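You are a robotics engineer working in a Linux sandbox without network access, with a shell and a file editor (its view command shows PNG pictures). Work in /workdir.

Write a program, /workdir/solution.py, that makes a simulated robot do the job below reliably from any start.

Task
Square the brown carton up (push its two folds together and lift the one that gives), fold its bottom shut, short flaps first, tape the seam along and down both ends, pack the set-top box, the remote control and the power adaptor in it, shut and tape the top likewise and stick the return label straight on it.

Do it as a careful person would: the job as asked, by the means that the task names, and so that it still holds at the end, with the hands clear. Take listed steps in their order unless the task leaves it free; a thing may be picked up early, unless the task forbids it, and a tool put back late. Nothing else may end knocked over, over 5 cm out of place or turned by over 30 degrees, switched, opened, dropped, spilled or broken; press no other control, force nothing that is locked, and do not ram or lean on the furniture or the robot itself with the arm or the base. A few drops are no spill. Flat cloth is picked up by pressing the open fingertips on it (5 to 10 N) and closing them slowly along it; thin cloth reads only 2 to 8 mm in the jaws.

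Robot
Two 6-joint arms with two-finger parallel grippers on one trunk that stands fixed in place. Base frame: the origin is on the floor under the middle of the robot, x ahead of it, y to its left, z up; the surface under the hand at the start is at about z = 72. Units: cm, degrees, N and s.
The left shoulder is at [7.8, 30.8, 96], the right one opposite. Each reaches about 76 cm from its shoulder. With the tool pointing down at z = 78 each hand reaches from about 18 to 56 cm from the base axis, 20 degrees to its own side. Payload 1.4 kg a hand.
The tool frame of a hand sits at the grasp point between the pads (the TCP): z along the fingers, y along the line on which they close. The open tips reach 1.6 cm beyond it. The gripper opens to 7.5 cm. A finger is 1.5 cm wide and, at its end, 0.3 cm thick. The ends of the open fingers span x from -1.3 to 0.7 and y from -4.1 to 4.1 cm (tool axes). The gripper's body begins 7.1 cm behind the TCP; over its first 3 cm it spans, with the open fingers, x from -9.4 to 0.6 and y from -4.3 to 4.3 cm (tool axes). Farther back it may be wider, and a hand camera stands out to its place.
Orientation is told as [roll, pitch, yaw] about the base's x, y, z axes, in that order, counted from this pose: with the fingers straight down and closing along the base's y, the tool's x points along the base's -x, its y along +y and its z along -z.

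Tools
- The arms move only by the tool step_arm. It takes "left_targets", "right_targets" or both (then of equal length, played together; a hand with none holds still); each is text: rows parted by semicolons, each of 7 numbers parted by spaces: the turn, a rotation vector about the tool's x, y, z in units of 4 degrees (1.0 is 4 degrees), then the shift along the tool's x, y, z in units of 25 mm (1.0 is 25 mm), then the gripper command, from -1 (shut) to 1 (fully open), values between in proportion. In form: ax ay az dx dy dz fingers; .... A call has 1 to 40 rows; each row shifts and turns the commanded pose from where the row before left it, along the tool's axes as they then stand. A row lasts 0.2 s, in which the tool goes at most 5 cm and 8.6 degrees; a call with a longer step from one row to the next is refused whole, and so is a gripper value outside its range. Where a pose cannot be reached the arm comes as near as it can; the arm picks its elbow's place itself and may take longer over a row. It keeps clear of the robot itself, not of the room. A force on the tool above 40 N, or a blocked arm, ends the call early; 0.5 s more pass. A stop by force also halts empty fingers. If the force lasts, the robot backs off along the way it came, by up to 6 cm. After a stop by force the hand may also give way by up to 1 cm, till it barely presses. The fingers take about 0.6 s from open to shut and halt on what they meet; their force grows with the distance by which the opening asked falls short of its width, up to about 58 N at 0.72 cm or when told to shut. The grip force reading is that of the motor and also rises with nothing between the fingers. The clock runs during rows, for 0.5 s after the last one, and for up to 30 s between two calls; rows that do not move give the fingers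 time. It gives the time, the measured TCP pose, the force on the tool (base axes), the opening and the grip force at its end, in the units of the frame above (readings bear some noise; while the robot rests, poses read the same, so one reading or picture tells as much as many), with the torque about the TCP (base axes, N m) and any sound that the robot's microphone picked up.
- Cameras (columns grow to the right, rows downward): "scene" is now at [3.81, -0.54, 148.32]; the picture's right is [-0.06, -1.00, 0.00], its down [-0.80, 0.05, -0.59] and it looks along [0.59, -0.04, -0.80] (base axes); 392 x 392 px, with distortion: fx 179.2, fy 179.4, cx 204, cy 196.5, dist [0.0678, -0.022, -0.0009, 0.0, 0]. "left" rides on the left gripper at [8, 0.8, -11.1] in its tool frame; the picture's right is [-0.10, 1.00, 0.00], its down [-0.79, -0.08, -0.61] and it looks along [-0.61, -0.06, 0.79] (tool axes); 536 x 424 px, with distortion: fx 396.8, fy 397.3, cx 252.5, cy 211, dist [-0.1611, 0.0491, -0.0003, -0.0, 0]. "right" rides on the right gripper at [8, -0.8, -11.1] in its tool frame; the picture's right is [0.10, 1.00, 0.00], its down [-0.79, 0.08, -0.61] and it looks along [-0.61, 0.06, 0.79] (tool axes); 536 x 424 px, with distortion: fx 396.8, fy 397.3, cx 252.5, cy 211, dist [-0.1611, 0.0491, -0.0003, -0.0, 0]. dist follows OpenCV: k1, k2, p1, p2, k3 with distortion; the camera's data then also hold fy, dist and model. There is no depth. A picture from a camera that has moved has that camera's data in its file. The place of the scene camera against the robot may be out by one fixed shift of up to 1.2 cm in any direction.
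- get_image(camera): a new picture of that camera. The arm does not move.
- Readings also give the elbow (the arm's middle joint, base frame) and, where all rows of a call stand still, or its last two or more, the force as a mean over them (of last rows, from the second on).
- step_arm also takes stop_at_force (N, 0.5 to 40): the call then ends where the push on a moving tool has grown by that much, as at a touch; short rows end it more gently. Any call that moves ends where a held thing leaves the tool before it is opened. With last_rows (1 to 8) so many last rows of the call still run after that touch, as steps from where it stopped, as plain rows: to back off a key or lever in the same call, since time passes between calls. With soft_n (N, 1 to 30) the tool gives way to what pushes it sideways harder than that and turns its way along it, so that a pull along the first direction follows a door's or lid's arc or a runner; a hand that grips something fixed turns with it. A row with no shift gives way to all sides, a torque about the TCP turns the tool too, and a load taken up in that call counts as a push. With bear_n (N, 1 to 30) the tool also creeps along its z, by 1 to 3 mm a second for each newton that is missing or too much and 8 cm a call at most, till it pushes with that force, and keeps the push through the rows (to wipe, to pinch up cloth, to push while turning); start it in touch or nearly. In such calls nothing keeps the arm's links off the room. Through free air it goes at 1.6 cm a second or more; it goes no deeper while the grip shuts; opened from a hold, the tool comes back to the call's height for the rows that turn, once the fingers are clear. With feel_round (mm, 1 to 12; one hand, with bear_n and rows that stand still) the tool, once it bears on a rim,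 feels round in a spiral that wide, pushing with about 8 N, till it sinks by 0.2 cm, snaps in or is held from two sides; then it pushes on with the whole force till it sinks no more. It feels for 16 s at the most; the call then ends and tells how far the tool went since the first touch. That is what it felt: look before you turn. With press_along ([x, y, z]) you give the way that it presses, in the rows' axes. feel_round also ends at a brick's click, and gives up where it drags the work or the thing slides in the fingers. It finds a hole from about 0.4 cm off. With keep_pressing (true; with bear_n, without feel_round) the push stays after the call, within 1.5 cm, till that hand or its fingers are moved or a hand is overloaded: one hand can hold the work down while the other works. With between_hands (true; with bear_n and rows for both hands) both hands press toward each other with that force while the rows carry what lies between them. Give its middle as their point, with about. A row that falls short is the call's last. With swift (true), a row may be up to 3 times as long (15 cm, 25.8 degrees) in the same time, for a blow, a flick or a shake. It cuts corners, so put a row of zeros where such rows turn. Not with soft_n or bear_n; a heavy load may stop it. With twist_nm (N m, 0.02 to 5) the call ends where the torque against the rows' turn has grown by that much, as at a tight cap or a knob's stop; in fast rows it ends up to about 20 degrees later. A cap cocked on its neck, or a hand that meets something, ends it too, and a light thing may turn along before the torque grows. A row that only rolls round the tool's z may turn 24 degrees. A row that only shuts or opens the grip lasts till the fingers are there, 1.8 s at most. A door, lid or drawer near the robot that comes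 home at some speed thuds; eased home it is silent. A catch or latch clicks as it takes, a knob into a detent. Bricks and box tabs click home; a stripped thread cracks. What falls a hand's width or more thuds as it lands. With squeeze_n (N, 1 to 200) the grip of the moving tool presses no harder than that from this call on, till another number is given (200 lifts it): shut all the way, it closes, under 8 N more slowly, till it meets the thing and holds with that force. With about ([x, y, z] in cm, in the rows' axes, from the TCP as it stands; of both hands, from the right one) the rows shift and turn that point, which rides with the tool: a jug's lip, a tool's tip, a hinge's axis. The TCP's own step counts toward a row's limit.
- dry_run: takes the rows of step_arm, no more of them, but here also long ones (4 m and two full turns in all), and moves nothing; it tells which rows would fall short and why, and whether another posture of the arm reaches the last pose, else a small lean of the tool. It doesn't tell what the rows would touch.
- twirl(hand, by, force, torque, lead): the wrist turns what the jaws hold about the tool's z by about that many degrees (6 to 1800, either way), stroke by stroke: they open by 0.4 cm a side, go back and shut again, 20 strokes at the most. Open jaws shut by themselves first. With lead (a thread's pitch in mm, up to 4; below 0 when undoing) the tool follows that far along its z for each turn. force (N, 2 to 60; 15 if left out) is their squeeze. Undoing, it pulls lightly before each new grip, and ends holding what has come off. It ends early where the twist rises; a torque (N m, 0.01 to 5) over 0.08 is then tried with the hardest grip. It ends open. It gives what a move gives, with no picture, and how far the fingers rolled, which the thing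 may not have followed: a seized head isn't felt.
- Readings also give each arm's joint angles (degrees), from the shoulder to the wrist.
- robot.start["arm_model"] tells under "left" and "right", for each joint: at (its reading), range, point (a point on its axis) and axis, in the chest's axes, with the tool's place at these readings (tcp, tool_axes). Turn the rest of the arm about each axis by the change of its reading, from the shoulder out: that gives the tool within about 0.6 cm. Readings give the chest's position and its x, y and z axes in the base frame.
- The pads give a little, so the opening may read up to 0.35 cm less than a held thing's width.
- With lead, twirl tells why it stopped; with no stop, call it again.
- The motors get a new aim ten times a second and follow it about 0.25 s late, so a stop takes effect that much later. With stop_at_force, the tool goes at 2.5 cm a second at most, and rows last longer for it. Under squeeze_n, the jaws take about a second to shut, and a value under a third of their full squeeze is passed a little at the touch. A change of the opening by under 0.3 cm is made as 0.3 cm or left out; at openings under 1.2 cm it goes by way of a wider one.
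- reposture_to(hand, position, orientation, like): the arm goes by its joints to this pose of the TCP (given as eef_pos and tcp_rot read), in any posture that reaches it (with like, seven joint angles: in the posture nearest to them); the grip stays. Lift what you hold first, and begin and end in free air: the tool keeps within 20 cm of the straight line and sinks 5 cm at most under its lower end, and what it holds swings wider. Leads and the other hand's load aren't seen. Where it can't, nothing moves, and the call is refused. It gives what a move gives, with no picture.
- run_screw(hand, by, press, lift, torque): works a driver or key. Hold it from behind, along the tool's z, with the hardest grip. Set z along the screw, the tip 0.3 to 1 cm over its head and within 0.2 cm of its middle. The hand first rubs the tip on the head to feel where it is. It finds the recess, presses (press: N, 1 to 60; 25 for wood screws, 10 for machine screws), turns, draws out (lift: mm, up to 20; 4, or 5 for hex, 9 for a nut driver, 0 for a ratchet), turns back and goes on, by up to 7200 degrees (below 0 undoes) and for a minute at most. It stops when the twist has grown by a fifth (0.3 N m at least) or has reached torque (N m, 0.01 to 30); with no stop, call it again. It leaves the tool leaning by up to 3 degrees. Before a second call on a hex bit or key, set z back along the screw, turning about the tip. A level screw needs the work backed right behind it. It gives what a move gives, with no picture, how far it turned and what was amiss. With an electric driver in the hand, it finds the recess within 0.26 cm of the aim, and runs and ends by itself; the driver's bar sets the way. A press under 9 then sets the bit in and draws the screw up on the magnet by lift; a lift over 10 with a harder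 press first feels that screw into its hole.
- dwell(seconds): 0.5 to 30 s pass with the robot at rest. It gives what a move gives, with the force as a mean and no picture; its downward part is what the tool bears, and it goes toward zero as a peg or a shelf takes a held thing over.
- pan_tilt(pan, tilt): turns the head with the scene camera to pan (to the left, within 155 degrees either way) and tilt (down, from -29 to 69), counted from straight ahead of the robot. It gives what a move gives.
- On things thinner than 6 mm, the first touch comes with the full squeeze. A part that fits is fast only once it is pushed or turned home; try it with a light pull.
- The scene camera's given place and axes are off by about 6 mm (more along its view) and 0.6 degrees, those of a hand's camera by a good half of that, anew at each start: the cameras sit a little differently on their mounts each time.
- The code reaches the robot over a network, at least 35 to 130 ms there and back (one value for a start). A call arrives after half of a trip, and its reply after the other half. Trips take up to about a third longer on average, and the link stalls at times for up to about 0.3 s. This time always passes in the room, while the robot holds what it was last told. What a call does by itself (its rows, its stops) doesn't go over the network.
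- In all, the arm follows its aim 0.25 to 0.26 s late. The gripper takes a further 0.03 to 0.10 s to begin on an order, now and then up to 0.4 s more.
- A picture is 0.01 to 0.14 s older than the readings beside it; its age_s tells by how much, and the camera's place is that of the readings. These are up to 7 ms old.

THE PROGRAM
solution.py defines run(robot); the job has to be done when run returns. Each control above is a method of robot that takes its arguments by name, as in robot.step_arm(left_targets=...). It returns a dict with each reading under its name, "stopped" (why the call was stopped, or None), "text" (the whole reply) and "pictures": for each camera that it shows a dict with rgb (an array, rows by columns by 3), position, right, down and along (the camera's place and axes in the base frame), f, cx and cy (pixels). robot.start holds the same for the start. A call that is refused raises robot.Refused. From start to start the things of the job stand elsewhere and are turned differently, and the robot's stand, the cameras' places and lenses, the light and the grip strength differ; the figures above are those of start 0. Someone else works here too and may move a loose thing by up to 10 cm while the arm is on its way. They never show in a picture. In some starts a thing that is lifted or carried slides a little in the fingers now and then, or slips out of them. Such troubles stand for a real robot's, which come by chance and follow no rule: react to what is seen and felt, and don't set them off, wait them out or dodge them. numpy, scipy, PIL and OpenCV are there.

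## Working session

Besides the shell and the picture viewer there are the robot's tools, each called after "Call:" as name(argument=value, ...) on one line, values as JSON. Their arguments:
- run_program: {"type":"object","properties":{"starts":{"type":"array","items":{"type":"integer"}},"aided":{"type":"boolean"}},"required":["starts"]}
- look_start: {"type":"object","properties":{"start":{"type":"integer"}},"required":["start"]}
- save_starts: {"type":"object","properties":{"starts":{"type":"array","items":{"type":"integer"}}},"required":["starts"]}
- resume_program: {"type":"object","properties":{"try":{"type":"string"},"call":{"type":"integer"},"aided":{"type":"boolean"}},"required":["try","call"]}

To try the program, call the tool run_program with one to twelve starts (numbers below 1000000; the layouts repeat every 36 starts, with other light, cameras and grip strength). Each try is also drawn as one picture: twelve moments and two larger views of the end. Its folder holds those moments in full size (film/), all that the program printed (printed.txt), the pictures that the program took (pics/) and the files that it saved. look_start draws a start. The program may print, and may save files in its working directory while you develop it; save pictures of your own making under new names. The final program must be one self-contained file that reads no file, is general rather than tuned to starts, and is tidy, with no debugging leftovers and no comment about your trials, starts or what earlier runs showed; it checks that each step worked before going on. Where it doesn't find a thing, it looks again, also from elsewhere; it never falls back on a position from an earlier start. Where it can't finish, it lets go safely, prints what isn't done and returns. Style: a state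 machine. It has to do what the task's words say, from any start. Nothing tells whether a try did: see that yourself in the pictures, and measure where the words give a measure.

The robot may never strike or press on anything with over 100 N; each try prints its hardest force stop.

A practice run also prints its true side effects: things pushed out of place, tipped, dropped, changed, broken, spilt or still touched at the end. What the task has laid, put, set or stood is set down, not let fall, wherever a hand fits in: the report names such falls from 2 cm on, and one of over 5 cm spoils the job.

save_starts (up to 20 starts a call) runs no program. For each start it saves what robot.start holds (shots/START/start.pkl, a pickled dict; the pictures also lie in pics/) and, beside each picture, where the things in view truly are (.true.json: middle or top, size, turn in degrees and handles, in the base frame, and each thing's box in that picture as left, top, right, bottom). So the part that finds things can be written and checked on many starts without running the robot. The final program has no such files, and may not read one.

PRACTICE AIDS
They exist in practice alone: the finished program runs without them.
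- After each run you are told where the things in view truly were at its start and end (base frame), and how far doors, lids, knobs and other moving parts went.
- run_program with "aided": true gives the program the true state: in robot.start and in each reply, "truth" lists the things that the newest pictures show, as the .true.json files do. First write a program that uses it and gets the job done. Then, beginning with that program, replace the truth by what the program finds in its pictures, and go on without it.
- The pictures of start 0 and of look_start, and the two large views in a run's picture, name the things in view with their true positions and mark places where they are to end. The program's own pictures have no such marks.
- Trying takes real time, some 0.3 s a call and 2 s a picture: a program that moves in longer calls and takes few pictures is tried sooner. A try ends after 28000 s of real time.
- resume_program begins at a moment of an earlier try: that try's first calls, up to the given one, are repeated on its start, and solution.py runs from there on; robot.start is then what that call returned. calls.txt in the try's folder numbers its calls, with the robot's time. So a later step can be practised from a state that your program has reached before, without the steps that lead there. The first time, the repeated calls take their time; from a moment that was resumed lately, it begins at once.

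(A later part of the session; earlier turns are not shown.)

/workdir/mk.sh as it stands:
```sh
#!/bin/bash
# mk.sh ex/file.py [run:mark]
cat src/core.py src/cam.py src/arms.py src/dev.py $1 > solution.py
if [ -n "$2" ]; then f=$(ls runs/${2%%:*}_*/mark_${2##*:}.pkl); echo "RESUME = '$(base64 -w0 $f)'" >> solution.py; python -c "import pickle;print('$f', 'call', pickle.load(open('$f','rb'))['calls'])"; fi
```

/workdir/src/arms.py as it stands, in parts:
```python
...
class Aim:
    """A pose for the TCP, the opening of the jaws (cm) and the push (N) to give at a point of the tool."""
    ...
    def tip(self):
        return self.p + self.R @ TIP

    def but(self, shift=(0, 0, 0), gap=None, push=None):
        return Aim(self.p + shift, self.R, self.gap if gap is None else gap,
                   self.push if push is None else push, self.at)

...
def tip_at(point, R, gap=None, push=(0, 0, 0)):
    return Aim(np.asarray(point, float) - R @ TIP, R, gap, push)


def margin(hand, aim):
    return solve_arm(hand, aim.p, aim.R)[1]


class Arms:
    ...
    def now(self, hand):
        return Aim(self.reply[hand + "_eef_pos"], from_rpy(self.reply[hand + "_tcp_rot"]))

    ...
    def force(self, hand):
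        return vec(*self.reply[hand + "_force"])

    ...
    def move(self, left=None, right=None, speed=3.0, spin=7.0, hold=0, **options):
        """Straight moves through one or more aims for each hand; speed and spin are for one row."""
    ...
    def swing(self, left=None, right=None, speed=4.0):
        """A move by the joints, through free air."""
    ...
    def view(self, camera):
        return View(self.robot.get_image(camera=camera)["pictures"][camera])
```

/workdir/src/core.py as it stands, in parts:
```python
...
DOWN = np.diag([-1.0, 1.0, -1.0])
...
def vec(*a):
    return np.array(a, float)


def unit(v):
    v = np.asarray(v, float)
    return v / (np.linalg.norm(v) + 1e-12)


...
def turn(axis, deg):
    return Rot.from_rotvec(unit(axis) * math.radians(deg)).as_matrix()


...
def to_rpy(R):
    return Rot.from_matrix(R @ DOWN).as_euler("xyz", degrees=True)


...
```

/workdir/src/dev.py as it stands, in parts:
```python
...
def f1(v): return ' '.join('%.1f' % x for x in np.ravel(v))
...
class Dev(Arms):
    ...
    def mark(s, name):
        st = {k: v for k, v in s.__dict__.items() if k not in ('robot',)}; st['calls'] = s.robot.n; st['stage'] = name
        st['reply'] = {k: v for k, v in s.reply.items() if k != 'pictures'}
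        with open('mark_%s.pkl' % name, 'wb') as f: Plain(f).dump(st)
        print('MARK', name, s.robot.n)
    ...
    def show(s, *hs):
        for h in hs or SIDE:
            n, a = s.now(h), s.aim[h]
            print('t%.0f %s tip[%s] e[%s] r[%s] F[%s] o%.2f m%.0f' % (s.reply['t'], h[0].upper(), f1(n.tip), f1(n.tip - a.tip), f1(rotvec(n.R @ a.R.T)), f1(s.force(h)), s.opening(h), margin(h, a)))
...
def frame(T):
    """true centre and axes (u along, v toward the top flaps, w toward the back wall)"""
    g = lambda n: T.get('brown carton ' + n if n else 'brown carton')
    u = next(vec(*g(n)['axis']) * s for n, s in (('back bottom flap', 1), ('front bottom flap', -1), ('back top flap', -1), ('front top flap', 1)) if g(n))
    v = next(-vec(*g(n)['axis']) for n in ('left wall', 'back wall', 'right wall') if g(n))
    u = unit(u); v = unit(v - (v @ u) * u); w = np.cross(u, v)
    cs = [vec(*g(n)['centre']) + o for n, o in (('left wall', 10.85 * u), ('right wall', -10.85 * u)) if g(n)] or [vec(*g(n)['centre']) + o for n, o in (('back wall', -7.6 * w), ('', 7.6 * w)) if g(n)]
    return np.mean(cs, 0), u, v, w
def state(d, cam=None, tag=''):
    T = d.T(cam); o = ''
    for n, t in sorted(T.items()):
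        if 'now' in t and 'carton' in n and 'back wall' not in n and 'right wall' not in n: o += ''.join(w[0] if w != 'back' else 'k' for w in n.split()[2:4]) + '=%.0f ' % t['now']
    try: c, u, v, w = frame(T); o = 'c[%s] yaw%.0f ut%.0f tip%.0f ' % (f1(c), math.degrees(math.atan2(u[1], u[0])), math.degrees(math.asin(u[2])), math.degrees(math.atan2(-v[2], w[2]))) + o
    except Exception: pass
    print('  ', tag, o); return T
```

Call:
resume_program(try="019_start14", call=30, aided=true)

```text
start 14: the program ran to its end; ended at 87 s after 17 calls; force stops 0; side effects: none; picture: runs/020_start14/film.png
truly, at the start (base frame, cm): brown carton middle [41.0, -13.4, 72.2], turned -88.0 degrees; set-top box middle [30.5, 11.8, 73.4], turned 117.0 degrees; brown carton inside top [36.8, -13.5, 79.8], turned -88.0 degrees; remote control middle [44.9, 20.1, 73.0], turned 17.0 degrees; power adaptor middle [47.5, 6.9, 73.5], turned 150.0 degrees; return label middle [62.3, 10.9, 79.5], turned -73.0 degrees; brown carton front bottom flap middle [32.3, -13.7, 72.2], turned to 0.0 degrees (shut 90.0, open 0.0); brown carton left bottom flap middle [32.6, -10.2, 72.8], turned to 0.0 degrees (shut 90.0, open 0.0); brown carton left wall middle [40.8, -9.9, 72.8], turned to 2.0 degrees (shut 90.0, open 0.0); brown carton back bottom flap middle [32.9, -28.7, 73.1], turned to 0.0 degrees (shut 90.0, open 0.0); brown carton back wall middle [41.6, -28.4, 73.1], turned to 178.0 degrees (shut 90.0, open 0.0); brown carton front top flap middle [49.6, -13.0, 72.2], turned to 0.0 degrees (shut 90.0, open 0.0); brown carton left top flap middle [49.1, -9.5, 72.8], turned to 0.0 degrees (shut 90.0, open 0.0); brown carton back top flap middle [50.2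, -28.0, 73.1], turned to 0.0 degrees (shut 90.0, open 0.0); blue tape gun middle [51.7, -46.1, 74.9], turned -2.0 degrees; label feeder middle [65.4, 11.8, 75.7], turned -73.0 degrees
truly, at the end (base frame, cm): brown carton middle [45.3, -4.5, 72.2], turned -77.0 degrees; set-top box middle [30.4, 12.3, 73.4], turned 116.0 degrees; brown carton inside top [41.2, -5.5, 79.8], turned -77.0 degrees; remote control middle [44.9, 20.1, 73.0], turned 17.0 degrees; power adaptor middle [47.1, 9.9, 73.5], turned -173.0 degrees; brown carton left top flap middle [51.8, 3.8, 78.4], turned to 1.3 degrees (shut 90.0, open 0.0); brown carton left wall middle [43.8, 2.0, 78.5], turned to 52.8 degrees (shut 90.0, open 0.0); brown carton right wall middle [48.9, -19.8, 78.2], turned to 52.8 degrees (shut 90.0, open 0.0); brown carton right bottom flap middle [40.9, -21.6, 78.2], turned to -0.0 degrees (shut 90.0, open 0.0); brown carton left bottom flap middle [35.8, 0.0, 78.4], turned to 1.3 degrees (shut 90.0, open 0.0); brown carton front top flap middle [53.7, -2.5, 72.3], turned to 1.3 degrees (shut 90.0, open 0.0); brown carton right top flap middle [56.9, -17.9, 78.2], turned to -0.0 degrees (shut 90.0, open 0.0); brown carton back wall middle [47.4, -13.3, 84.5], turned to 127.2 degrees (shut 90.0, open 0.0); brown carton back top flap middle [55.8, -11.3, 84.5], turned to 0.1 degrees (shut 90.0, open 0.0); brown carton back bottom flap middle [39.0, -15.3, 84.5], turned to -0.2 degrees (shut 90.0, open 0.0); brown carton front bottom flap middle [36.9, -6.5, 72.2], turned to 1.1 degrees (shut 90.0, open 0.0)
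truly, parts that move: brown carton front bottom flap turns from 90 (shut) to 0 (open) degrees: 0 at the start, 0 to 1.1 on the way, 1.1 at the end; brown carton left bottom flap turns from 90 (shut) to 0 (open) degrees: 0 at the start, 0 to 2.7 on the way, 1.3 at the end; brown carton left wall turns from 90 (shut) to 0 (open) degrees: 2 at the start, 2 to 135 on the way, 52.8 at the end; brown carton back bottom flap turns from 90 (shut) to 0 (open) degrees: 0 at the start, -0.2 to 0.1 on the way, -0.2 at the end; brown carton back wall turns from 90 (shut) to 0 (open) degrees: 178 at the start, 45 to 178 on the way, 127.2 at the end; brown carton front top flap turns from 90 (shut) to 0 (open) degrees: 0 at the start, 0 to 1.3 on the way, 1.3 at the end; brown carton left top flap turns from 90 (shut) to 0 (open) degrees: 0 at the start, 0 to 4.4 on the way, 1.3 at the end; brown carton back top flap turns from 90 (shut) to 0 (open) degrees: 0 at the start, 0 to 0.1 on the way, 0.1 at the end
    c[41.2 -7.2 79.8] yaw-90 ut0 tip0 kb=-0 kt=0 fb=0 lb=1 lt=1 lw=84 rb=-0 
t73 L tip[41.2 6.0 83.4] e[-0.1 0.1 -0.1] r[0.2 0.7 0.3] F[-2.6 1.0 3.4] o0.00 m25
t73 R tip[41.0 -20.2 83.5] e[-0.2 -0.1 0.0] r[0.3 0.3 -0.1] F[-0.3 -0.7 3.5] o0.00 m20
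t74 L tip[41.1 3.8 83.8] e[-0.1 -0.3 0.3] r[-0.6 -0.2 -0.5] F[-0.8 7.8 2.7] o0.00 m27
t74 R tip[40.8 -18.3 83.5] e[-0.4 0.1 -0.0] r[1.0 0.3 0.7] F[-0.6 -7.5 2.8] o0.00 m19
    c[41.5 -6.7 79.8] yaw-89 ut0 tip0 kb=-0 kt=0 fb=0 lb=1 lt=1 lw=85 rb=-0 
    c[40.6 -6.7 85.9] yaw-89 ut2 tip9 kb=-0 kt=0 fb=0 lb=1 lt=1 lw=86 rb=-0 
t79 L tip[44.9 -2.1 89.8] e[-0.1 -0.3 -0.2] r[-0.2 -0.2 -0.5] F[-8.6 7.5 -1.9] o0.00 m36
t79 R tip[44.9 -23.9 90.1] e[-0.1 0.3 0.1] r[1.0 -0.4 0.3] F[-3.7 -3.6 -1.1] o0.00 m15
    c[43.2 -12.5 86.7] yaw-88 ut1 tip36 kb=-0 kt=0 fb=0 lb=1 lt=1 lw=85 rb=-0 rt=-0 
    c[44.9 -11.4 79.7] yaw-77 ut0 tip-0 kb=-0 kt=0 ft=1 lb=1 lt=1 lw=78 rb=-0 rt=-0 
    c[44.9 -11.4 79.7] yaw-77 ut0 tip-0 kb=-0 kt=0 ft=1 lb=1 lt=1 lw=78 rb=-0 rt=-0 
    c[45.0 -11.4 79.7] yaw-77 ut0 tip-0 kb=-0 kt=0 ft=1 lb=1 lt=1 lw=77 rb=-0 rt=-0 
    c[45.7 -11.2 79.5] yaw-77 ut0 tip-0 kb=-0 kt=0 ft=1 lb=1 lt=1 lw=74 rb=-0 rt=-0 
    c[46.1 -9.8 78.9] yaw-77 ut0 tip-0 kb=-0 kt=0 ft=1 lb=1 lt=1 lw=61 rb=-0 rt=-0 
    c[46.4 -9.2 78.6] yaw-76 ut0 tip-0 kb=-0 kt=0 ft=1 lb=1 lt=1 lw=55 rb=-0 rt=-0 
    c[46.3 -8.9 78.3] yaw-77 ut0 tip-0 kb=-0 kt=0 ft=1 lb=1 lt=1 lw=53 rb=-0 rt=-0 
t87 L tip[48.9 2.1 84.2] e[-0.1 0.1 -0.2] r[0.2 0.3 -0.0] F[5.6 -1.6 -1.4] o0.00 m29
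t87 R tip[48.8 -28.2 84.5] e[-0.2 -0.2 0.1] r[0.1 0.2 0.2] F[-10.3 3.9 0.1] o0.00 m12
    c[46.3 -8.9 78.3] yaw-77 ut0 tip-0 kb=-0 kt=0 fb=1 lb=1 lt=1 lw=53 rb=-0 
MARK stood 47
```

```bash
cd /workdir && cat > ex/lib.py <<'EOF'
def lw(d):
    T = d.T(); t = T['brown carton left wall']['now'] if 'brown carton left wall' in T else 180 - T['brown carton back wall']['now']
    return t, T['brown carton']['tilt'] if 'brown carton' in T else -1
def square(d):
    T = d.T('scene'); c = vec(*T['brown carton left wall']['centre']); yaw = T['brown carton inside']['yaw']; u = turn(Z, yaw) @ X
    c = c + 3.5 * u; c[2] = 72.0
    R = lambda t: turn(Z, yaw + 90) @ turn(X, t) @ DOWN
    up = [tip_at(c - 12.6 * u + 4 * Z, R(-30), 0), tip_at(c + 28.5 * u + 4 * Z, R(-20), 0)]
    d.move([up[0].but(3 * Z), up[0]], [up[1].but(3 * Z), up[1]])
    d.move(up[0].but(-4 * Z, push=-2 * Z), up[1].but(-4 * Z, push=-1 * Z), speed=1)
    zl = d.now('left').tip[2] - 72; zr = d.now('right').tip[2] - 72
    f = lambda h: f1(np.r_[(d.now(h).tip - c) @ u, d.now(h).tip[2], to_rpy(d.now(h).R)[0], d.force(h) @ u, d.force(h)[2]])
    def aims(F, th, s=0, tl=30, tr=-20, dn=0):
        a = math.radians(th); C = vec(11 + 15 * math.cos(a), 15 * math.sin(a)); dd = unit(C + vec(11, 0))
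        return (tip_at(c + (s - 11.5) * u + zl * Z, R(-tl), push=F * dd[0] * u - 3 * Z),
                tip_at(c + (s + C[0] + 0.5) * u + (zr + C[1] - 0.5) * Z, R(tr), push=-F * (dd[0] * u + dd[1] * Z) - dn * Z))
    def go(*a, **k):
        d.move(*aims(*a, **k), speed=1.0, hold=1); print(a, 'L', f('left'), '| R', f('right'), lw(d))
    go(3, 2)
    for F in (14, 18, 20, 22):
        go(F, 8)
        if lw(d)[0] > 3 or d.reply['stopped']: break
    for a in ((14, 20), (12, 35, 1), (8, 50, 3), (5, 70, 7), (4, 90, 11, 40), (4, 100, 12, 48), (4, 112, 12, 52)): go(*a)
    r = aims(0, 114, 12, dn=7)[1]
    d.move(right=r, speed=1); print(f('right'), lw(d))
    d.move([d.aim['left'].but(-2 * u + 0.7 * Z, push=(0, 0, 0)), d.aim['left'].but(-9 * u + 3 * Z, push=(0, 0, 0))], speed=1.5); print(f('right'), lw(d))
    for th, tr in ((122, -15), (130, -10), (137, -8)):
        d.move(right=aims(0, th, 12, tr=tr, dn=6)[1], speed=1); print(th, f('right'), lw(d))
    d.robot.dwell(seconds=15); print(f('right'), lw(d))
    d.move(right=[aims(0, th, 12, tr=-8)[1].but(o * unit(u + Z)) for th, o in ((130, 0), (118, 0.3), (105, 1), (92, 2), (80, 3))], speed=1.5)
    state(d, 'scene')
def tipup(d, near, height, far, tall, to):
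    """clamp at (near of centre, height); pivot 'far' beyond the centre"""
    T = d.T('scene'); c, u, v, w = frame(T); u = unit(u * (1, 1, 0)); v = np.cross(Z, u); B = np.column_stack([v, -u, Z])
    def hands(mid, p, half, F=0, dn=0):
        return [tip_at(mid - s * half * u, B @ turn(Y, -p) @ turn(X, -s * 40) @ DOWN, 0, push=s * F * u - dn * Z) for s in (1, -1)]
    g = vec(c[0], c[1], 72 + height) - near * v; piv = vec(c[0], c[1], 72) + far * v
    d.swing(*hands(g + 8 * Z, 40, 16)); d.move(*hands(g, 40, 13))
    d.move(*hands(g, 40, 11.2, 5), speed=0.7, hold=2); state(d)
    for a in (15, 30, 45, 60, 70, 80, 90):
        p = piv + turn(u, -a) @ (g - piv) + to * min(1, a / 60) - 0.4 * (a > 50) * Z
        d.move(*hands(p, 40 - 40 * a / 90, 11.2, 5), speed=1.5); state(d, tag=a)
    d.move(*hands(p, 0, 11.2, 0), speed=1)
    d.move(*hands(p, 0, 14, 0), speed=1); d.show(); state(d, 'scene')
EOF
cat > ex/e7.py <<'EOF'
def run(robot):
    d = Dev(robot)
    d.swing(Aim((30, 35, 97), DOWN), Aim((30, -35, 97), DOWN))
    square(d); d.move(d.aim['left'].but(12 * Z)); d.mark('square')
    tipup(d, 3.3, 8, 12.4, 0, vec(-18, 7, 0)); d.mark('stood')
EOF
sed -i 's#src/dev.py \$1#src/dev.py ex/lib.py $1#' mk.sh; ./mk.sh ex/e7.py
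```

```text
(no output)
```

Call:
run_program(starts=[14], aided=true)

```text
start 14: the program ran to its end; ended at 65 s after 38 calls; force stops 3, the hardest at 40 N; side effects: none; picture: runs/021_start14/film.png
truly, at the start (base frame, cm): brown carton middle [41.0, -13.4, 72.2], turned -88.0 degrees; set-top box middle [30.5, 11.8, 73.4], turned 117.0 degrees; brown carton inside top [36.8, -13.5, 79.8], turned -88.0 degrees; remote control middle [44.9, 20.1, 73.0], turned 17.0 degrees; power adaptor middle [47.5, 6.9, 73.5], turned 150.0 degrees; return label middle [62.3, 10.9, 79.5], turned -73.0 degrees; brown carton front bottom flap middle [32.3, -13.7, 72.2], turned to 0.0 degrees (shut 90.0, open 0.0); brown carton left bottom flap middle [32.6, -10.2, 72.8], turned to 0.0 degrees (shut 90.0, open 0.0); brown carton left wall middle [40.8, -9.9, 72.8], turned to 2.0 degrees (shut 90.0, open 0.0); brown carton back bottom flap middle [32.9, -28.7, 73.1], turned to 0.0 degrees (shut 90.0, open 0.0); brown carton back wall middle [41.6, -28.4, 73.1], turned to 178.0 degrees (shut 90.0, open 0.0); brown carton front top flap middle [49.6, -13.0, 72.2], turned to 0.0 degrees (shut 90.0, open 0.0); brown carton left top flap middle [49.1, -9.5, 72.8], turned to 0.0 degrees (shut 90.0, open 0.0); brown carton back top flap middle [50.2, -28.0, 73.1], turned to 0.0 degrees (shut 90.0, open 0.0); blue tape gun middle [51.7, -46.1, 74.9], turned -2.0 degrees; label feeder middle [65.4, 11.8, 75.7], turned -73.0 degrees
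truly, at the end (base frame, cm): brown carton middle [46.0, -2.6, 72.2], turned -94.0 degrees; set-top box middle [30.2, 12.8, 73.4], turned 121.0 degrees; brown carton inside top [41.8, -2.3, 79.8], turned -94.0 degrees; remote control middle [44.9, 20.1, 73.0], turned 17.0 degrees; power adaptor middle [48.0, 10.5, 73.5], turned 176.0 degrees; return label middle [62.3, 10.9, 79.5], turned -73.0 degrees; brown carton back wall middle [45.2, -15.1, 80.8], turned to 146.5 degrees (shut 90.0, open 0.0); brown carton right wall middle [44.9, -19.9, 76.4], turned to 33.5 degrees (shut 90.0, open 0.0); brown carton left wall middle [46.3, 2.2, 76.7], turned to 33.5 degrees (shut 90.0, open 0.0); brown carton left bottom flap middle [38.1, 2.7, 76.6], turned to 1.3 degrees (shut 90.0, open 0.0); brown carton back bottom flap middle [36.6, -14.5, 80.8], turned to 0.1 degrees (shut 90.0, open 0.0); brown carton back top flap middle [53.8, -15.6, 80.8], turned to 0.0 degrees (shut 90.0, open 0.0); brown carton right bottom flap middle [36.7, -19.4, 76.3], turned to -0.0 degrees (shut 90.0, open 0.0); brown carton right top flap middle [53.1, -20.5, 76.3], turned to 0.0 degrees (shut 90.0, open 0.0); brown carton left top flap middle [54.6, 1.7, 76.7], turned to 0.1 degrees (shut 90.0, open 0.0); brown carton front bottom flap middle [37.4, -2.0, 72.2], turned to 0.1 degrees (shut 90.0, open 0.0)
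truly, parts that move: brown carton front bottom flap turns from 90 (shut) to 0 (open) degrees: 0 at the start, 0 to 0.2 on the way, 0.1 at the end; brown carton left bottom flap turns from 90 (shut) to 0 (open) degrees: 0 at the start, 0 to 1.6 on the way, 1.3 at the end; brown carton left wall turns from 90 (shut) to 0 (open) degrees: 2 at the start, 2 to 112.4 on the way, 33.5 at the end; brown carton back bottom flap turns from 90 (shut) to 0 (open) degrees: 0 at the start, 0 to 0.1 on the way, 0.1 at the end; brown carton back wall turns from 90 (shut) to 0 (open) degrees: 178 at the start, 67.6 to 178 on the way, 146.5 at the end; brown carton front top flap turns from 90 (shut) to 0 (open) degrees: 0 at the start, 0 to 0.3 on the way, 0.3 at the end; brown carton left top flap turns from 90 (shut) to 0 (open) degrees: 0 at the start, 0 to 0.1 on the way, 0.1 at the end; brown carton back top flap turns from 90 (shut) to 0 (open) degrees: 0 at the start, 0 to 0 on the way, 0 at the end
3.2 -18.6 12.3 -1.3 (2.0, 2)
(18, 8) L -10.5 72.4 -30.9 -19.0 5.1 | R 25.4 73.2 -18.4 18.1 -2.0 (2.0, 2)
(20, 8) L -10.5 72.5 -31.0 -19.5 3.8 | R 25.3 73.2 -18.2 18.4 -1.5 (7.2, 0)
(14, 20) L -10.6 72.4 -30.7 -11.8 4.0 | R 24.8 76.3 -18.5 12.4 -1.1 (18.9, 0)
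(12, 35, 1) L -10.6 72.3 -30.0 -15.9 6.5 | R 23.3 79.6 -17.2 8.8 -0.3 (33.0, 0)
(8, 50, 3) L -9.6 72.3 -28.1 -11.3 7.0 | R 22.5 82.1 -16.6 4.2 -0.4 (45.4, 0)
(5, 70, 7) L -7.6 72.3 -25.1 -14.8 10.3 | R 22.4 84.8 -17.2 3.0 -1.8 (53.2, 2)
STOP stopped in row 5 (left hand): the force on the tool passed its limit at 40 N (the readings are from after the stop); the commanded pose is now the measured one []
(4, 90, 11, 40) L -5.5 72.5 -31.0 -0.0 0.7 | R 22.4 85.9 -19.5 0.9 0.2 (65.3, 1)
STOP stopped in row 7 (left hand): the force on the tool passed its limit at 40 N (the readings are from after the stop); the commanded pose is now the measured one []
(4, 100, 12, 48) L -4.5 72.5 -39.6 -3.4 1.4 | R 21.5 86.4 -20.6 0.7 0.8 (74.5, 0)
STOP stopped in row 7 (left hand): the force on the tool passed its limit at 40 N (the readings are from after the stop); the commanded pose is now the measured one []
(4, 112, 12, 52) L -4.0 72.6 -46.1 -1.4 0.2 | R 19.0 86.8 -22.3 1.3 0.7 (86.5, 0)
17.1 83.9 -18.4 1.2 4.7 (100.4, 1)
16.6 83.7 -17.3 1.5 4.1 (100.0, 0)
122 14.9 82.9 -12.8 0.9 2.8 (103.0, 0)
130 13.1 82.2 -7.8 0.6 3.7 (108.5, 0)
137 12.0 80.5 -6.2 2.4 3.6 (112.2, 0)
12.0 80.5 -6.2 2.4 3.6 (112.2, 0)
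    c[41.8 -16.1 79.1] yaw-89 ut0 tip-0 kb=0 kt=0 fb=0 ft=0 lb=0 lt=0 lw=62 rb=-0 
MARK square 24
    c[45.7 -9.0 75.9] yaw-93 ut0 tip0 kb=0 kt=0 fb=0 ft=0 lb=1 lt=0 lw=27 rb=-0 
   15 c[45.5 -8.6 76.7] yaw-94 ut0 tip-0 kb=0 kt=0 fb=0 ft=0 lb=1 lt=0 lw=34 rb=-0 
   30 c[45.5 -8.6 76.7] yaw-94 ut0 tip-0 kb=0 kt=0 fb=0 ft=0 lb=1 lt=0 lw=34 rb=-0 
   45 c[45.5 -8.6 76.7] yaw-94 ut0 tip-0 kb=0 kt=0 fb=0 ft=0 lb=1 lt=0 lw=34 rb=-0 
   60 c[45.5 -8.6 76.7] yaw-94 ut0 tip-0 kb=0 kt=0 fb=0 ft=0 lb=1 lt=0 lw=34 rb=-0 
   70 c[45.5 -8.6 76.7] yaw-94 ut0 tip-0 kb=0 kt=0 fb=0 ft=0 lb=1 lt=0 lw=34 rb=-0 
   80 c[45.5 -8.6 76.7] yaw-94 ut0 tip-0 kb=0 kt=0 fb=0 ft=0 lb=1 lt=0 lw=34 rb=-0 
   90 c[45.5 -8.6 76.7] yaw-94 ut0 tip-0 kb=0 kt=0 fb=0 ft=0 lb=1 lt=0 lw=34 rb=-0 
t65 L tip[43.6 4.9 87.0] e[-0.4 -0.4 -0.3] r[0.3 0.2 -0.4] F[0.2 -2.0 -0.9] o0.00 m46
t65 R tip[44.5 -22.3 87.3] e[-0.0 0.4 -0.0] r[1.6 0.0 -0.2] F[-6.7 3.2 -0.6] o0.00 m22
    c[45.5 -8.6 76.7] yaw-94 ut0 tip-0 kb=0 kt=0 fb=0 ft=0 lb=1 lt=0 lw=34 rb=-0 
MARK stood 38
```

```bash
cd /workdir && python - <<'EOF'
s=open('ex/lib.py').read()
s=s.replace("return (tip_at(c + (s - 11.5) * u + zl * Z, R(-tl), push=F * dd[0] * u - 3 * Z),","return (tip_at(c + (s - 11.3) * u + (zl + lift) * Z, R(-tl), push=F * dd[0] * u + (F * dd[1] if lift else -3) * Z),")
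s=s.replace("tr=-20, dn=0):","lift=0, tr=-20, dn=0):").replace("(zr + C[1] - 0.5) * Z","(zr + C[1] - 0.5 + lift) * Z")
s=s.replace("((14, 20), (12, 35, 1), (8, 50, 3), (5, 70, 7), (4, 90, 11, 40), (4, 100, 12, 48), (4, 112, 12, 52))","((14, 20), (12, 35, 0, 30, 0.8), (9, 50, 3, 30, 0.8), (7, 70, 7, 35, 0.8), (6, 90, 11, 45, 0.8), (6, 100, 12, 50, 0.6), (6, 112, 12, 52, 0.3))")
s=s.replace("d.move(*aims(*a, **k), speed=1.0, hold=1); print(a, 'L', f('left'), '| R', f('right'), lw(d))","d.move(*aims(*a, **k), speed=1.0, hold=1)\n        if a[1] > 10: print(a, 'L', f('left'), '| R', f('right'), lw(d))")
open('ex/lib.py','w').write(s)
EOF
./mk.sh ex/e7.py
```

```text
(no output)
```

Call:
run_program(starts=[14], aided=true)

```text
start 14: the program ran to its end; ended at 64 s after 38 calls; force stops 0; side effects: none; picture: runs/022_start14/film.png
truly, at the start (base frame, cm): brown carton middle [41.0, -13.4, 72.2], turned -88.0 degrees; set-top box middle [30.5, 11.8, 73.4], turned 117.0 degrees; brown carton inside top [36.8, -13.5, 79.8], turned -88.0 degrees; remote control middle [44.9, 20.1, 73.0], turned 17.0 degrees; power adaptor middle [47.5, 6.9, 73.5], turned 150.0 degrees; return label middle [62.3, 10.9, 79.5], turned -73.0 degrees; brown carton front bottom flap middle [32.3, -13.7, 72.2], turned to 0.0 degrees (shut 90.0, open 0.0); brown carton left bottom flap middle [32.6, -10.2, 72.8], turned to 0.0 degrees (shut 90.0, open 0.0); brown carton left wall middle [40.8, -9.9, 72.8], turned to 2.0 degrees (shut 90.0, open 0.0); brown carton back bottom flap middle [32.9, -28.7, 73.1], turned to 0.0 degrees (shut 90.0, open 0.0); brown carton back wall middle [41.6, -28.4, 73.1], turned to 178.0 degrees (shut 90.0, open 0.0); brown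 carton front top flap middle [49.6, -13.0, 72.2], turned to 0.0 degrees (shut 90.0, open 0.0); brown carton left top flap middle [49.1, -9.5, 72.8], turned to 0.0 degrees (shut 90.0, open 0.0); brown carton back top flap middle [50.2, -28.0, 73.1], turned to 0.0 degrees (shut 90.0, open 0.0); blue tape gun middle [51.7, -46.1, 74.9], turned -2.0 degrees; label feeder middle [65.4, 11.8, 75.7], turned -73.0 degrees
truly, at the end (base frame, cm): brown carton middle [40.4, -14.9, 84.4], turned -87.0 degrees; set-top box middle [30.5, 11.8, 73.4], turned 117.0 degrees; brown carton inside top [48.1, -14.5, 88.6], turned -87.0 degrees; remote control middle [44.9, 20.1, 73.0], turned 17.0 degrees; power adaptor middle [47.5, 6.9, 73.5], turned 150.0 degrees; return label middle [62.3, 10.9, 79.5], turned -73.0 degrees; brown carton left wall middle [47.5, -3.6, 84.4], turned to 87.5 degrees (shut 90.0, open 0.0); brown carton right bottom flap middle [48.6, -25.9, 92.6], turned to 0.0 degrees (shut 90.0, open 0.0); brown carton left bottom flap middle [47.5, -3.6, 92.6], turned to -0.0 degrees (shut 90.0, open 0.0); brown carton right wall middle [48.7, -25.9, 84.4], turned to 87.5 degrees (shut 90.0, open 0.0); brown carton left top flap middle [47.5, -3.7, 76.2], turned to 1.2 degrees (shut 90.0, open 0.0); brown carton right top flap middle [48.6, -25.9, 76.2], turned to 0.0 degrees (shut 90.0, open 0.0); brown carton front bottom flap middle [40.4, -14.9, 93.0], turned to 0.8 degrees (shut 90.0, open 0.0); brown carton front top flap middle [40.5, -14.9, 75.8], turned to 1.4 degrees (shut 90.0, open 0.0); brown carton back wall middle [55.8, -14.7, 84.4], turned to 92.5 degrees (shut 90.0, open 0.0); brown carton back bottom flap middle [55.8, -14.7, 93.0], turned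 to 0.0 degrees (shut 90.0, open 0.0)
truly, parts that move: brown carton front bottom flap turns from 90 (shut) to 0 (open) degrees: 0 at the start, 0 to 0.8 on the way, 0.8 at the end; brown carton left bottom flap turns from 90 (shut) to 0 (open) degrees: 0 at the start, 0 to 0 on the way, -0 at the end; brown carton left wall turns from 90 (shut) to 0 (open) degrees: 2 at the start, 2 to 135 on the way, 87.5 at the end; brown carton back bottom flap turns from 90 (shut) to 0 (open) degrees: 0 at the start, 0 to 0 on the way, 0 at the end; brown carton back wall turns from 90 (shut) to 0 (open) degrees: 178 at the start, 45 to 178 on the way, 92.5 at the end; brown carton front top flap turns from 90 (shut) to 0 (open) degrees: 0 at the start, 0 to 7 on the way, 1.4 at the end; brown carton left top flap turns from 90 (shut) to 0 (open) degrees: 0 at the start, 0 to 2.3 on the way, 1.2 at the end; brown carton back top flap turns from 90 (shut) to 0 (open) degrees: 0 at the start, 0 to 0.3 on the way, 0.3 at the end
(14, 20) L -10.5 72.4 -30.4 -12.7 5.0 | R 24.9 76.2 -18.5 13.8 0.9 (18.7, 0)
(12, 35, 0, 30, 0.8) L -10.2 73.5 -31.6 -10.0 -3.8 | R 22.8 80.8 -18.3 8.8 2.1 (41.6, 2)
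(9, 50, 3, 30, 0.8) L -6.8 74.6 -33.4 -12.8 0.9 | R 23.0 83.9 -18.1 5.9 2.8 (61.6, 5)
(7, 70, 7, 35, 0.8) L -2.3 75.2 -39.5 -7.2 0.5 | R 22.2 86.2 -17.4 3.3 2.4 (85.3, 7)
(6, 90, 11, 45, 0.8) L 1.9 75.9 -50.0 -4.8 1.8 | R 20.8 86.5 -16.6 3.8 -0.1 (108.1, 8)
(6, 100, 12, 50, 0.6) L 2.9 75.8 -55.1 0.3 0.0 | R 19.0 86.0 -16.3 2.2 0.4 (118.0, 7)
(6, 112, 12, 52, 0.3) L 2.8 75.9 -57.4 -0.4 0.3 | R 16.2 84.7 -16.4 3.2 1.7 (130.0, 8)
16.9 83.9 -18.8 1.5 2.1 (129.4, 9)
16.9 83.9 -18.8 1.1 2.8 (117.2, 0)
122 15.4 83.0 -14.7 1.4 1.3 (122.6, 0)
130 13.9 82.0 -10.2 1.4 2.0 (129.7, 0)
137 13.0 81.1 -8.9 1.6 4.1 (135.0, 0)
13.0 81.1 -8.9 1.6 4.1 (135.0, 0)
    c[41.4 -22.7 79.9] yaw-88 ut0 tip0 kb=0 kt=0 fb=1 ft=0 lb=-0 lt=1 lw=93 rb=0 
MARK square 24
    c[41.9 -22.1 80.0] yaw-89 ut1 tip0 kb=0 kt=0 fb=1 ft=0 lb=-0 lt=1 lw=90 rb=0 
   15 c[39.6 -20.0 82.5] yaw-89 ut2 tip12 kb=0 kt=0 fb=1 ft=0 lb=-0 lt=1 lw=88 rb=0 
   30 c[38.2 -18.1 84.7] yaw-89 ut2 tip25 kb=0 kt=0 fb=1 ft=0 lb=-0 lt=1 lw=88 rb=0 
   45 c[37.4 -16.4 86.1] yaw-89 ut2 tip38 kb=0 kt=0 fb=1 ft=0 lb=-0 lt=1 lw=88 rb=0 
   60 c[37.2 -14.6 86.4] yaw-89 ut1 tip44 kb=0 kt=0 fb=1 ft=0 lb=-0 lt=1 lw=88 rb=0 
   70 c[39.7 -14.6 86.4] yaw-89 ut0 tip54 kb=0 kt=0 fb=1 ft=4 lb=-0 lt=1 lw=88 rb=0 
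   80 c[42.4 -14.5 86.1] yaw-89 ut0 tip66 kb=0 kt=0 fb=1 ft=7 lb=-0 lt=1 lw=88 rb=0 
   90 c[45.0 -14.4 85.6] yaw-88 ut0 tip78 kb=0 kt=0 fb=1 ft=6 lb=-0 lt=1 lw=88 rb=0 
t64 L tip[43.3 -1.1 87.2] e[-0.1 0.0 -0.1] r[0.1 0.3 -0.3] F[0.7 -1.2 -0.6] o0.00 m51
t64 R tip[44.1 -29.2 87.3] e[-0.2 -0.1 -0.0] r[-0.1 0.2 0.3] F[-2.9 1.5 -0.8] o0.00 m12
    c[48.1 -14.8 84.4] yaw-87 ut0 tip90 kb=0 kt=0 fb=1 ft=1 lb=-0 lt=1 lw=88 rb=0 
MARK stood 38
```

```bash
cd /workdir && cat >> ex/lib.py <<'EOF'
def standing(d):
    T = d.T('scene'); c, u, v, w = frame(T); u = unit(u * (1, 1, 0)); u = u if u[1] < 0 else -u; f = np.cross(Z, u)
    return c, u, f, np.column_stack([f, -u, Z])
def shortflaps(d, hold=8):
    c, u, f, B = standing(d); top = c + 4.8 * Z
    def hands(a, r=4.8, off=0.5, F=0):
        a = math.radians(a); o = []
        for s in (1, -1):
            out = -s * u; e = math.cos(a) * Z - math.sin(a) * out; n = math.cos(a) * out + math.sin(a) * Z
            o.append(tip_at(top + 11.0 * out - 1.0 * f + r * e + off * n, B @ turn(Y, -12) @ turn(X, -s * 22) @ DOWN, 0, push=-F * n))
        return o
    d.move(*hands(0, off=3)); d.show()
    for a, F in ((0, 0), (20, 1), (45, 3), (70, 3), (90, 3), (110, 3), (125, 4), (140, 4)):
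        d.move(*hands(a, F=F), speed=1); state(d, tag=a)
    d.show(); d.robot.dwell(seconds=hold); d.view('left'); d.view('right')
    d.move(*[[h.but(0 * Z), h.but(4 * Z), h.but(10 * Z)] for h in hands(130)], speed=1); state(d, 'scene')
EOF
cat > ex/e8.py <<'EOF'
def run(robot):
    d = Dev(robot)
    shortflaps(d); d.view('left'); d.view('right'); d.mark('short')
EOF
./mk.sh ex/e8.py 022:stood
```

```text
runs/022_start14/mark_stood.pkl call 38
```

Call:
resume_program(try="022_start14", call=38, aided=true)

```text
start 14: the program ran to its end; ended at 86 s after 17 calls; force stops 0; side effects: none; picture: runs/023_start14/film.png
truly, at the start (base frame, cm): brown carton middle [41.0, -13.4, 72.2], turned -88.0 degrees; set-top box middle [30.5, 11.8, 73.4], turned 117.0 degrees; brown carton inside top [36.8, -13.5, 79.8], turned -88.0 degrees; remote control middle [44.9, 20.1, 73.0], turned 17.0 degrees; power adaptor middle [47.5, 6.9, 73.5], turned 150.0 degrees; return label middle [62.3, 10.9, 79.5], turned -73.0 degrees; brown carton front bottom flap middle [32.3, -13.7, 72.2], turned to 0.0 degrees (shut 90.0, open 0.0); brown carton left bottom flap middle [32.6, -10.2, 72.8], turned to 0.0 degrees (shut 90.0, open 0.0); brown carton left wall middle [40.8, -9.9, 72.8], turned to 2.0 degrees (shut 90.0, open 0.0); brown carton back bottom flap middle [32.9, -28.7, 73.1], turned to 0.0 degrees (shut 90.0, open 0.0); brown carton back wall middle [41.6, -28.4, 73.1], turned to 178.0 degrees (shut 90.0, open 0.0); brown carton front top flap middle [49.6, -13.0, 72.2], turned to 0.0 degrees (shut 90.0, open 0.0); brown carton left top flap middle [49.1, -9.5, 72.8], turned to 0.0 degrees (shut 90.0, open 0.0); brown carton back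 top flap middle [50.2, -28.0, 73.1], turned to 0.0 degrees (shut 90.0, open 0.0); blue tape gun middle [51.7, -46.1, 74.9], turned -2.0 degrees; label feeder middle [65.4, 11.8, 75.7], turned -73.0 degrees
truly, at the end (base frame, cm): brown carton middle [40.5, -18.3, 84.4], turned -86.0 degrees; set-top box middle [30.5, 11.8, 73.4], turned 117.0 degrees; brown carton inside top [48.1, -17.8, 88.6], turned -86.0 degrees; remote control middle [44.9, 20.1, 73.0], turned 17.0 degrees; power adaptor middle [47.5, 6.9, 73.5], turned 150.0 degrees; return label middle [62.3, 10.9, 79.5], turned -73.0 degrees; brown carton left bottom flap middle [47.5, -7.4, 92.6], turned to 6.9 degrees (shut 90.0, open 0.0); brown carton front bottom flap middle [40.5, -18.3, 93.0], turned to 0.8 degrees (shut 90.0, open 0.0); brown carton right bottom flap middle [48.8, -25.5, 89.5], turned to 80.1 degrees (shut 90.0, open 0.0); brown carton left wall middle [47.5, -7.0, 84.4], turned to 87.5 degrees (shut 90.0, open 0.0); brown carton back bottom flap middle [55.9, -17.9, 93.0], turned to -1.4 degrees (shut 90.0, open 0.0); brown carton right wall middle [48.9, -29.3, 84.4], turned to 87.5 degrees (shut 90.0, open 0.0); brown carton back wall middle [55.9, -17.9, 84.4], turned to 92.5 degrees (shut 90.0, open 0.0); brown carton left top flap middle [47.5, -7.0, 76.2], turned to 1.2 degrees (shut 90.0, open 0.0); brown carton right top flap middle [48.9, -29.3, 76.2], turned to 0.0 degrees (shut 90.0, open 0.0); brown carton front top flap middle [40.5, -18.3, 75.8], turned to 0.7 degrees (shut 90.0, open 0.0)
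truly, parts that move: brown carton front bottom flap turns from 90 (shut) to 0 (open) degrees: 0 at the start, 0 to 0.8 on the way, 0.8 at the end; brown carton left bottom flap turns from 90 (shut) to 0 (open) degrees: 0 at the start, 0 to 21.2 on the way, 6.9 at the end; brown carton left wall turns from 90 (shut) to 0 (open) degrees: 2 at the start, 2 to 135 on the way, 87.5 at the end; brown carton back bottom flap turns from 90 (shut) to 0 (open) degrees: 0 at the start, -1.5 to 0 on the way, -1.4 at the end; brown carton back wall turns from 90 (shut) to 0 (open) degrees: 178 at the start, 45 to 178 on the way, 92.5 at the end; brown carton front top flap turns from 90 (shut) to 0 (open) degrees: 0 at the start, 0 to 7 on the way, 0.7 at the end; brown carton left top flap turns from 90 (shut) to 0 (open) degrees: 0 at the start, 0 to 2.3 on the way, 1.2 at the end; brown carton back top flap turns from 90 (shut) to 0 (open) degrees: 0 at the start, 0 to 1 on the way, 1 at the end
t66 L tip[46.3 -0.7 93.9] e[-0.1 0.1 -0.1] r[0.2 -0.2 -0.3] F[-8.3 4.3 -2.4] o0.00 m23
t66 R tip[47.8 -28.7 93.7] e[0.0 0.1 -0.3] r[0.2 0.4 -0.0] F[-3.5 -0.1 -3.6] o0.00 m18
   0 c[48.1 -14.8 84.4] yaw-87 ut0 tip90 kb=0 kt=0 fb=1 ft=1 lb=-0 lt=1 lw=88 rb=0 
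   20 c[48.1 -14.4 84.4] yaw-87 ut0 tip90 kb=0 kt=0 fb=1 ft=1 lb=5 lt=1 lw=88 rb=6 
   45 c[48.2 -14.5 84.4] yaw-87 ut0 tip90 kb=0 kt=1 fb=1 ft=1 lb=14 lt=1 lw=88 rb=19 
   70 c[48.2 -14.5 84.4] yaw-87 ut0 tip90 kb=0 kt=1 fb=1 ft=1 lb=21 lt=1 lw=88 rb=49 
   90 c[48.2 -15.2 84.4] yaw-87 ut0 tip90 kb=-1 kt=1 fb=1 ft=1 lb=7 lt=1 lw=87 rb=74 
   110 c[48.2 -15.3 84.4] yaw-87 ut0 tip90 kb=-2 kt=1 fb=1 ft=1 lb=7 lt=1 lw=88 rb=100 
   125 c[48.2 -15.6 84.4] yaw-87 ut0 tip90 kb=-2 kt=1 fb=1 ft=1 lb=7 lt=1 lw=88 rb=122 
   140 c[48.1 -16.2 84.4] yaw-87 ut0 tip90 kb=-2 kt=1 fb=1 ft=1 lb=7 lt=1 lw=87 rb=133 
t74 L tip[46.1 -4.3 83.4] e[-0.7 2.9 -2.5] r[6.2 2.9 1.1] F[9.3 -6.6 0.1] o0.00 m21
t74 R tip[47.7 -23.3 85.5] e[0.2 -1.0 -0.3] r[-1.9 -0.4 -0.6] F[1.7 1.1 3.5] o0.00 m40
    c[48.2 -18.2 84.4] yaw-86 ut0 tip90 kb=-1 fb=1 ft=1 lb=7 lt=1 lw=88 rb=80 rt=0 
MARK short 55
```

```bash
cd /workdir && python - <<'EOF'
s=open('ex/lib.py').read()
a=s.index('def shortflaps')
s=s[:a]+'''def shortflaps(d, hold=20):
    c, u, f, B = standing(d); top = c + 4.8 * Z
    def hands(a, r=5.3, off=0.5, F=0):
        a = math.radians(a); o = []
        for s in (1, -1):
            out = -s * u; e = math.cos(a) * Z - math.sin(a) * out; n = math.cos(a) * out + math.sin(a) * Z
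            o.append(tip_at(top + 11.0 * out - 1.0 * f + r * e + off * n, B @ turn(Y, -12) @ turn(X, -s * 22) @ DOWN, 0, push=-F * n))
        return o
    def tell(a):
        o = ''
        for h, s in (('left', 1), ('right', -1)):
            t = d.now(h).tip - top; x = 11 + s * (t @ u); b = math.atan2(x, t[2]); n = -math.cos(b) * s * u + math.sin(b) * Z
            o += ' r%.1f a%.0f F%.1f' % (math.hypot(x, t[2]), math.degrees(b), d.force(h) @ n)
        state(d, tag=str(a) + o)
    d.move(*hands(0, off=3))
    for a, F in ((0, 0), (5, 2), (12, 4), (25, 5), (45, 5), (70, 5), (90, 5), (110, 5), (125, 5), (135, 5)):
        d.move(*hands(a, F=F), speed=1); tell(a)
    d.robot.dwell(seconds=hold); d.view('left'); d.view('right')
    d.move(*[[h.but(0 * Z), h.but(4 * Z), h.but(10 * Z)] for h in hands(130)], speed=1); state(d, 'scene')
'''
open('ex/lib.py','w').write(s)
EOF
./mk.sh ex/e8.py 022:stood
```

```text
runs/022_start14/mark_stood.pkl call 38
```

Call:
resume_program(try="022_start14", call=38, aided=true)

```text
start 14: the program ran to its end; ended at 100 s after 19 calls; force stops 0; side effects: none; picture: runs/024_start14/film.png
truly, at the start (base frame, cm): brown carton middle [41.0, -13.4, 72.2], turned -88.0 degrees; set-top box middle [30.5, 11.8, 73.4], turned 117.0 degrees; brown carton inside top [36.8, -13.5, 79.8], turned -88.0 degrees; remote control middle [44.9, 20.1, 73.0], turned 17.0 degrees; power adaptor middle [47.5, 6.9, 73.5], turned 150.0 degrees; return label middle [62.3, 10.9, 79.5], turned -73.0 degrees; brown carton front bottom flap middle [32.3, -13.7, 72.2], turned to 0.0 degrees (shut 90.0, open 0.0); brown carton left bottom flap middle [32.6, -10.2, 72.8], turned to 0.0 degrees (shut 90.0, open 0.0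); brown carton left wall middle [40.8, -9.9, 72.8], turned to 2.0 degrees (shut 90.0, open 0.0); brown carton back bottom flap middle [32.9, -28.7, 73.1], turned to 0.0 degrees (shut 90.0, open 0.0); brown carton back wall middle [41.6, -28.4, 73.1], turned to 178.0 degrees (shut 90.0, open 0.0); brown carton front top flap middle [49.6, -13.0, 72.2], turned to 0.0 degrees (shut 90.0, open 0.0); brown carton left top flap middle [49.1, -9.5, 72.8], turned to 0.0 degrees (shut 90.0, open 0.0); brown carton back top flap middle [50.2, -28.0, 73.1], turned to 0.0 degrees (shut 90.0, open 0.0); blue tape gun middle [51.7, -46.1, 74.9], turned -2.0 degrees; label feeder middle [65.4, 11.8, 75.7], turned -73.0 degrees
truly, at the end (base frame, cm): brown carton middle [40.3, -14.6, 84.4], turned -88.0 degrees; set-top box middle [30.5, 11.8, 73.4], turned 117.0 degrees; brown carton inside top [48.0, -14.3, 88.6], turned -88.0 degrees; remote control middle [44.9, 20.1, 73.0], turned 17.0 degrees; power adaptor middle [47.5, 6.9, 73.5], turned 150.0 degrees; return label middle [62.3, 10.9, 79.5], turned -73.0 degrees; brown carton left bottom flap middle [47.5, -7.2, 89.0], turned to 86.8 degrees (shut 90.0, open 0.0); brown carton right bottom flap middle [48.4, -21.9, 89.1], turned to 86.4 degrees (shut 90.0, open 0.0); brown carton front bottom flap middle [40.4, -14.6, 93.0], turned to 0.8 degrees (shut 90.0, open 0.0); brown carton left wall middle [47.5, -3.4, 84.4], turned to 87.7 degrees (shut 90.0, open 0.0); brown carton back bottom flap middle [55.7, -14.6, 93.0], turned to 0.0 degrees (shut 90.0, open 0.0); brown carton right wall middle [48.4, -25.8, 84.4], turned to 87.7 degrees (shut 90.0, open 0.0); brown carton back wall middle [55.7, -14.6, 84.4], turned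 to 92.3 degrees (shut 90.0, open 0.0); brown carton left top flap middle [47.5, -3.5, 76.2], turned to 1.2 degrees (shut 90.0, open 0.0); brown carton front top flap middle [40.4, -14.6, 75.8], turned to 1.5 degrees (shut 90.0, open 0.0); brown carton right top flap middle [48.4, -25.8, 76.2], turned to 0.0 degrees (shut 90.0, open 0.0)
truly, parts that move: brown carton front bottom flap turns from 90 (shut) to 0 (open) degrees: 0 at the start, 0 to 0.8 on the way, 0.8 at the end; brown carton left bottom flap turns from 90 (shut) to 0 (open) degrees: 0 at the start, 0 to 145 on the way, 86.8 at the end; brown carton left wall turns from 90 (shut) to 0 (open) degrees: 2 at the start, 2 to 87.7 on the way, 87.7 at the end; brown carton back bottom flap turns from 90 (shut) to 0 (open) degrees: 0 at the start, 0 to 0 on the way, 0 at the end; brown carton back wall turns from 90 (shut) to 0 (open) degrees: 178 at the start, 92.3 to 178 on the way, 92.3 at the end; brown carton front top flap turns from 90 (shut) to 0 (open) degrees: 0 at the start, 0 to 1.7 on the way, 1.5 at the end; brown carton left top flap turns from 90 (shut) to 0 (open) degrees: 0 at the start, 0 to 1.2 on the way, 1.2 at the end; brown carton back top flap turns from 90 (shut) to 0 (open) degrees: 0 at the start, 0 to 0 on the way, 0 at the end
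   0 r5.3 a-6 F5.8 r5.2 a-5 F0.3 c[48.1 -14.8 84.4] yaw-87 ut0 tip90 kb=0 fb=1 ft=1 lb=-0 lt=1 lw=88 rb=0 rt=0 
   5 r5.4 a4 F6.5 r5.2 a3 F3.1 c[48.0 -14.5 84.4] yaw-87 ut0 tip90 kb=0 fb=1 ft=1 lb=4 lt=1 lw=88 rb=3 rt=0 
   12 r5.5 a11 F9.7 r5.2 a11 F2.8 c[48.1 -14.5 84.4] yaw-87 ut0 tip90 kb=0 fb=1 ft=1 lb=10 lt=1 lw=88 rb=10 rt=0 
   25 r5.5 a20 F10.2 r5.3 a21 F6.5 c[48.1 -14.5 84.4] yaw-87 ut0 tip90 kb=0 fb=1 ft=1 lb=18 lt=1 lw=88 rb=19 rt=0 
   45 r5.5 a38 F3.2 r5.4 a39 F6.3 c[48.1 -14.5 84.4] yaw-87 ut0 tip90 kb=0 fb=1 ft=1 lb=38 lt=1 lw=88 rb=37 rt=0 
   70 r5.5 a67 F4.4 r5.5 a64 F5.4 c[48.1 -14.5 84.4] yaw-87 ut0 tip90 kb=0 fb=1 ft=1 lb=70 lt=1 lw=88 rb=62 rt=0 
   90 r5.2 a102 F-1.0 r5.4 a87 F4.5 c[48.1 -14.5 84.4] yaw-87 ut0 tip90 kb=0 fb=1 ft=2 lb=108 lt=1 lw=88 rb=86 rt=0 
   110 r5.0 a120 F7.7 r5.2 a111 F4.3 c[48.0 -14.6 84.4] yaw-87 ut0 tip90 kb=0 fb=1 ft=2 lb=126 lt=1 lw=88 rb=110 rt=0 
   125 r5.1 a139 F4.4 r5.2 a128 F3.7 c[48.0 -14.6 84.4] yaw-87 ut0 tip90 kb=0 fb=1 ft=2 lb=145 lt=1 lw=88 rb=128 rt=0 
   135 r5.1 a138 F9.9 r5.2 a140 F4.3 c[48.0 -14.5 84.4] yaw-87 ut0 tip90 kb=0 fb=1 ft=2 lb=144 lt=1 lw=88 rb=140 rt=0 
    c[48.0 -14.6 84.4] yaw-88 ut0 tip90 kb=0 fb=1 ft=2 lb=87 lt=1 lw=88 rb=86 rt=0 
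MARK short 57
```

```bash
cd /workdir && cat >> ex/lib.py <<'EOF'
def longflaps(d, hold=20):
    c, u, f, B = standing(d); top = c + 4.8 * Z
    def hands(a, r=6.0, off=0.5, F=0):
        o = []; k = min(1, a / 80); a = math.radians(a)
        for s, R in ((1, B @ turn(Y, -55 + 30 * k) @ turn(X, -20) @ DOWN), (-1, B @ turn(Y, -15) @ turn(X, 20) @ DOWN)):
            out = -s * f; e = math.cos(a) * Z - math.sin(a) * out; n = math.cos(a) * out + math.sin(a) * Z
            o.append(tip_at(top + 7.6 * out - s * 3.5 * u + r * e + (off + 0.7 * (1 - k)) * n, R, 0, push=-F * n))
        return o
    def tell(a):
        o = ''
        for h, s in (('left', 1), ('right', -1)):
            t = d.now(h).tip - top; x = 7.6 + s * (t @ f); b = math.atan2(x, t[2]); n = -math.cos(b) * s * f + math.sin(b) * Z
            o += ' r%.1f a%.0f F%.1f m%.0f' % (math.hypot(x, t[2]), math.degrees(b), d.force(h) @ n, margin(h, d.aim[h]))
        state(d, tag=str(a) + o)
    h = hands(0, off=2)
    d.move([h[0].but(-8 * u + 4 * Z), h[0].but(-8 * u), h[0]], [h[1].but(10 * u + 4 * Z), h[1].but(10 * u), h[1]])
    for a, F in ((0, 0), (5, 3), (12, 5), (25, 6), (45, 6), (70, 6), (90, 6), (100, 7), (115, 7)):
        d.move(*hands(a, F=F), speed=1); tell(a)
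    d.robot.dwell(seconds=hold); d.view('left'); d.view('right'); d.view('scene')
    d.move(*[[h.but(0 * Z), h.but(4 * Z), h.but(10 * Z)] for h in hands(90)], speed=1); state(d, 'scene')
EOF
cat > ex/e8.py <<'EOF'
def run(robot):
    d = Dev(robot)
    longflaps(d); d.view('left'); d.view('right'); d.mark('long')
EOF
./mk.sh ex/e8.py 024:short
```

```text
runs/024_start14/mark_short.pkl call 57
```

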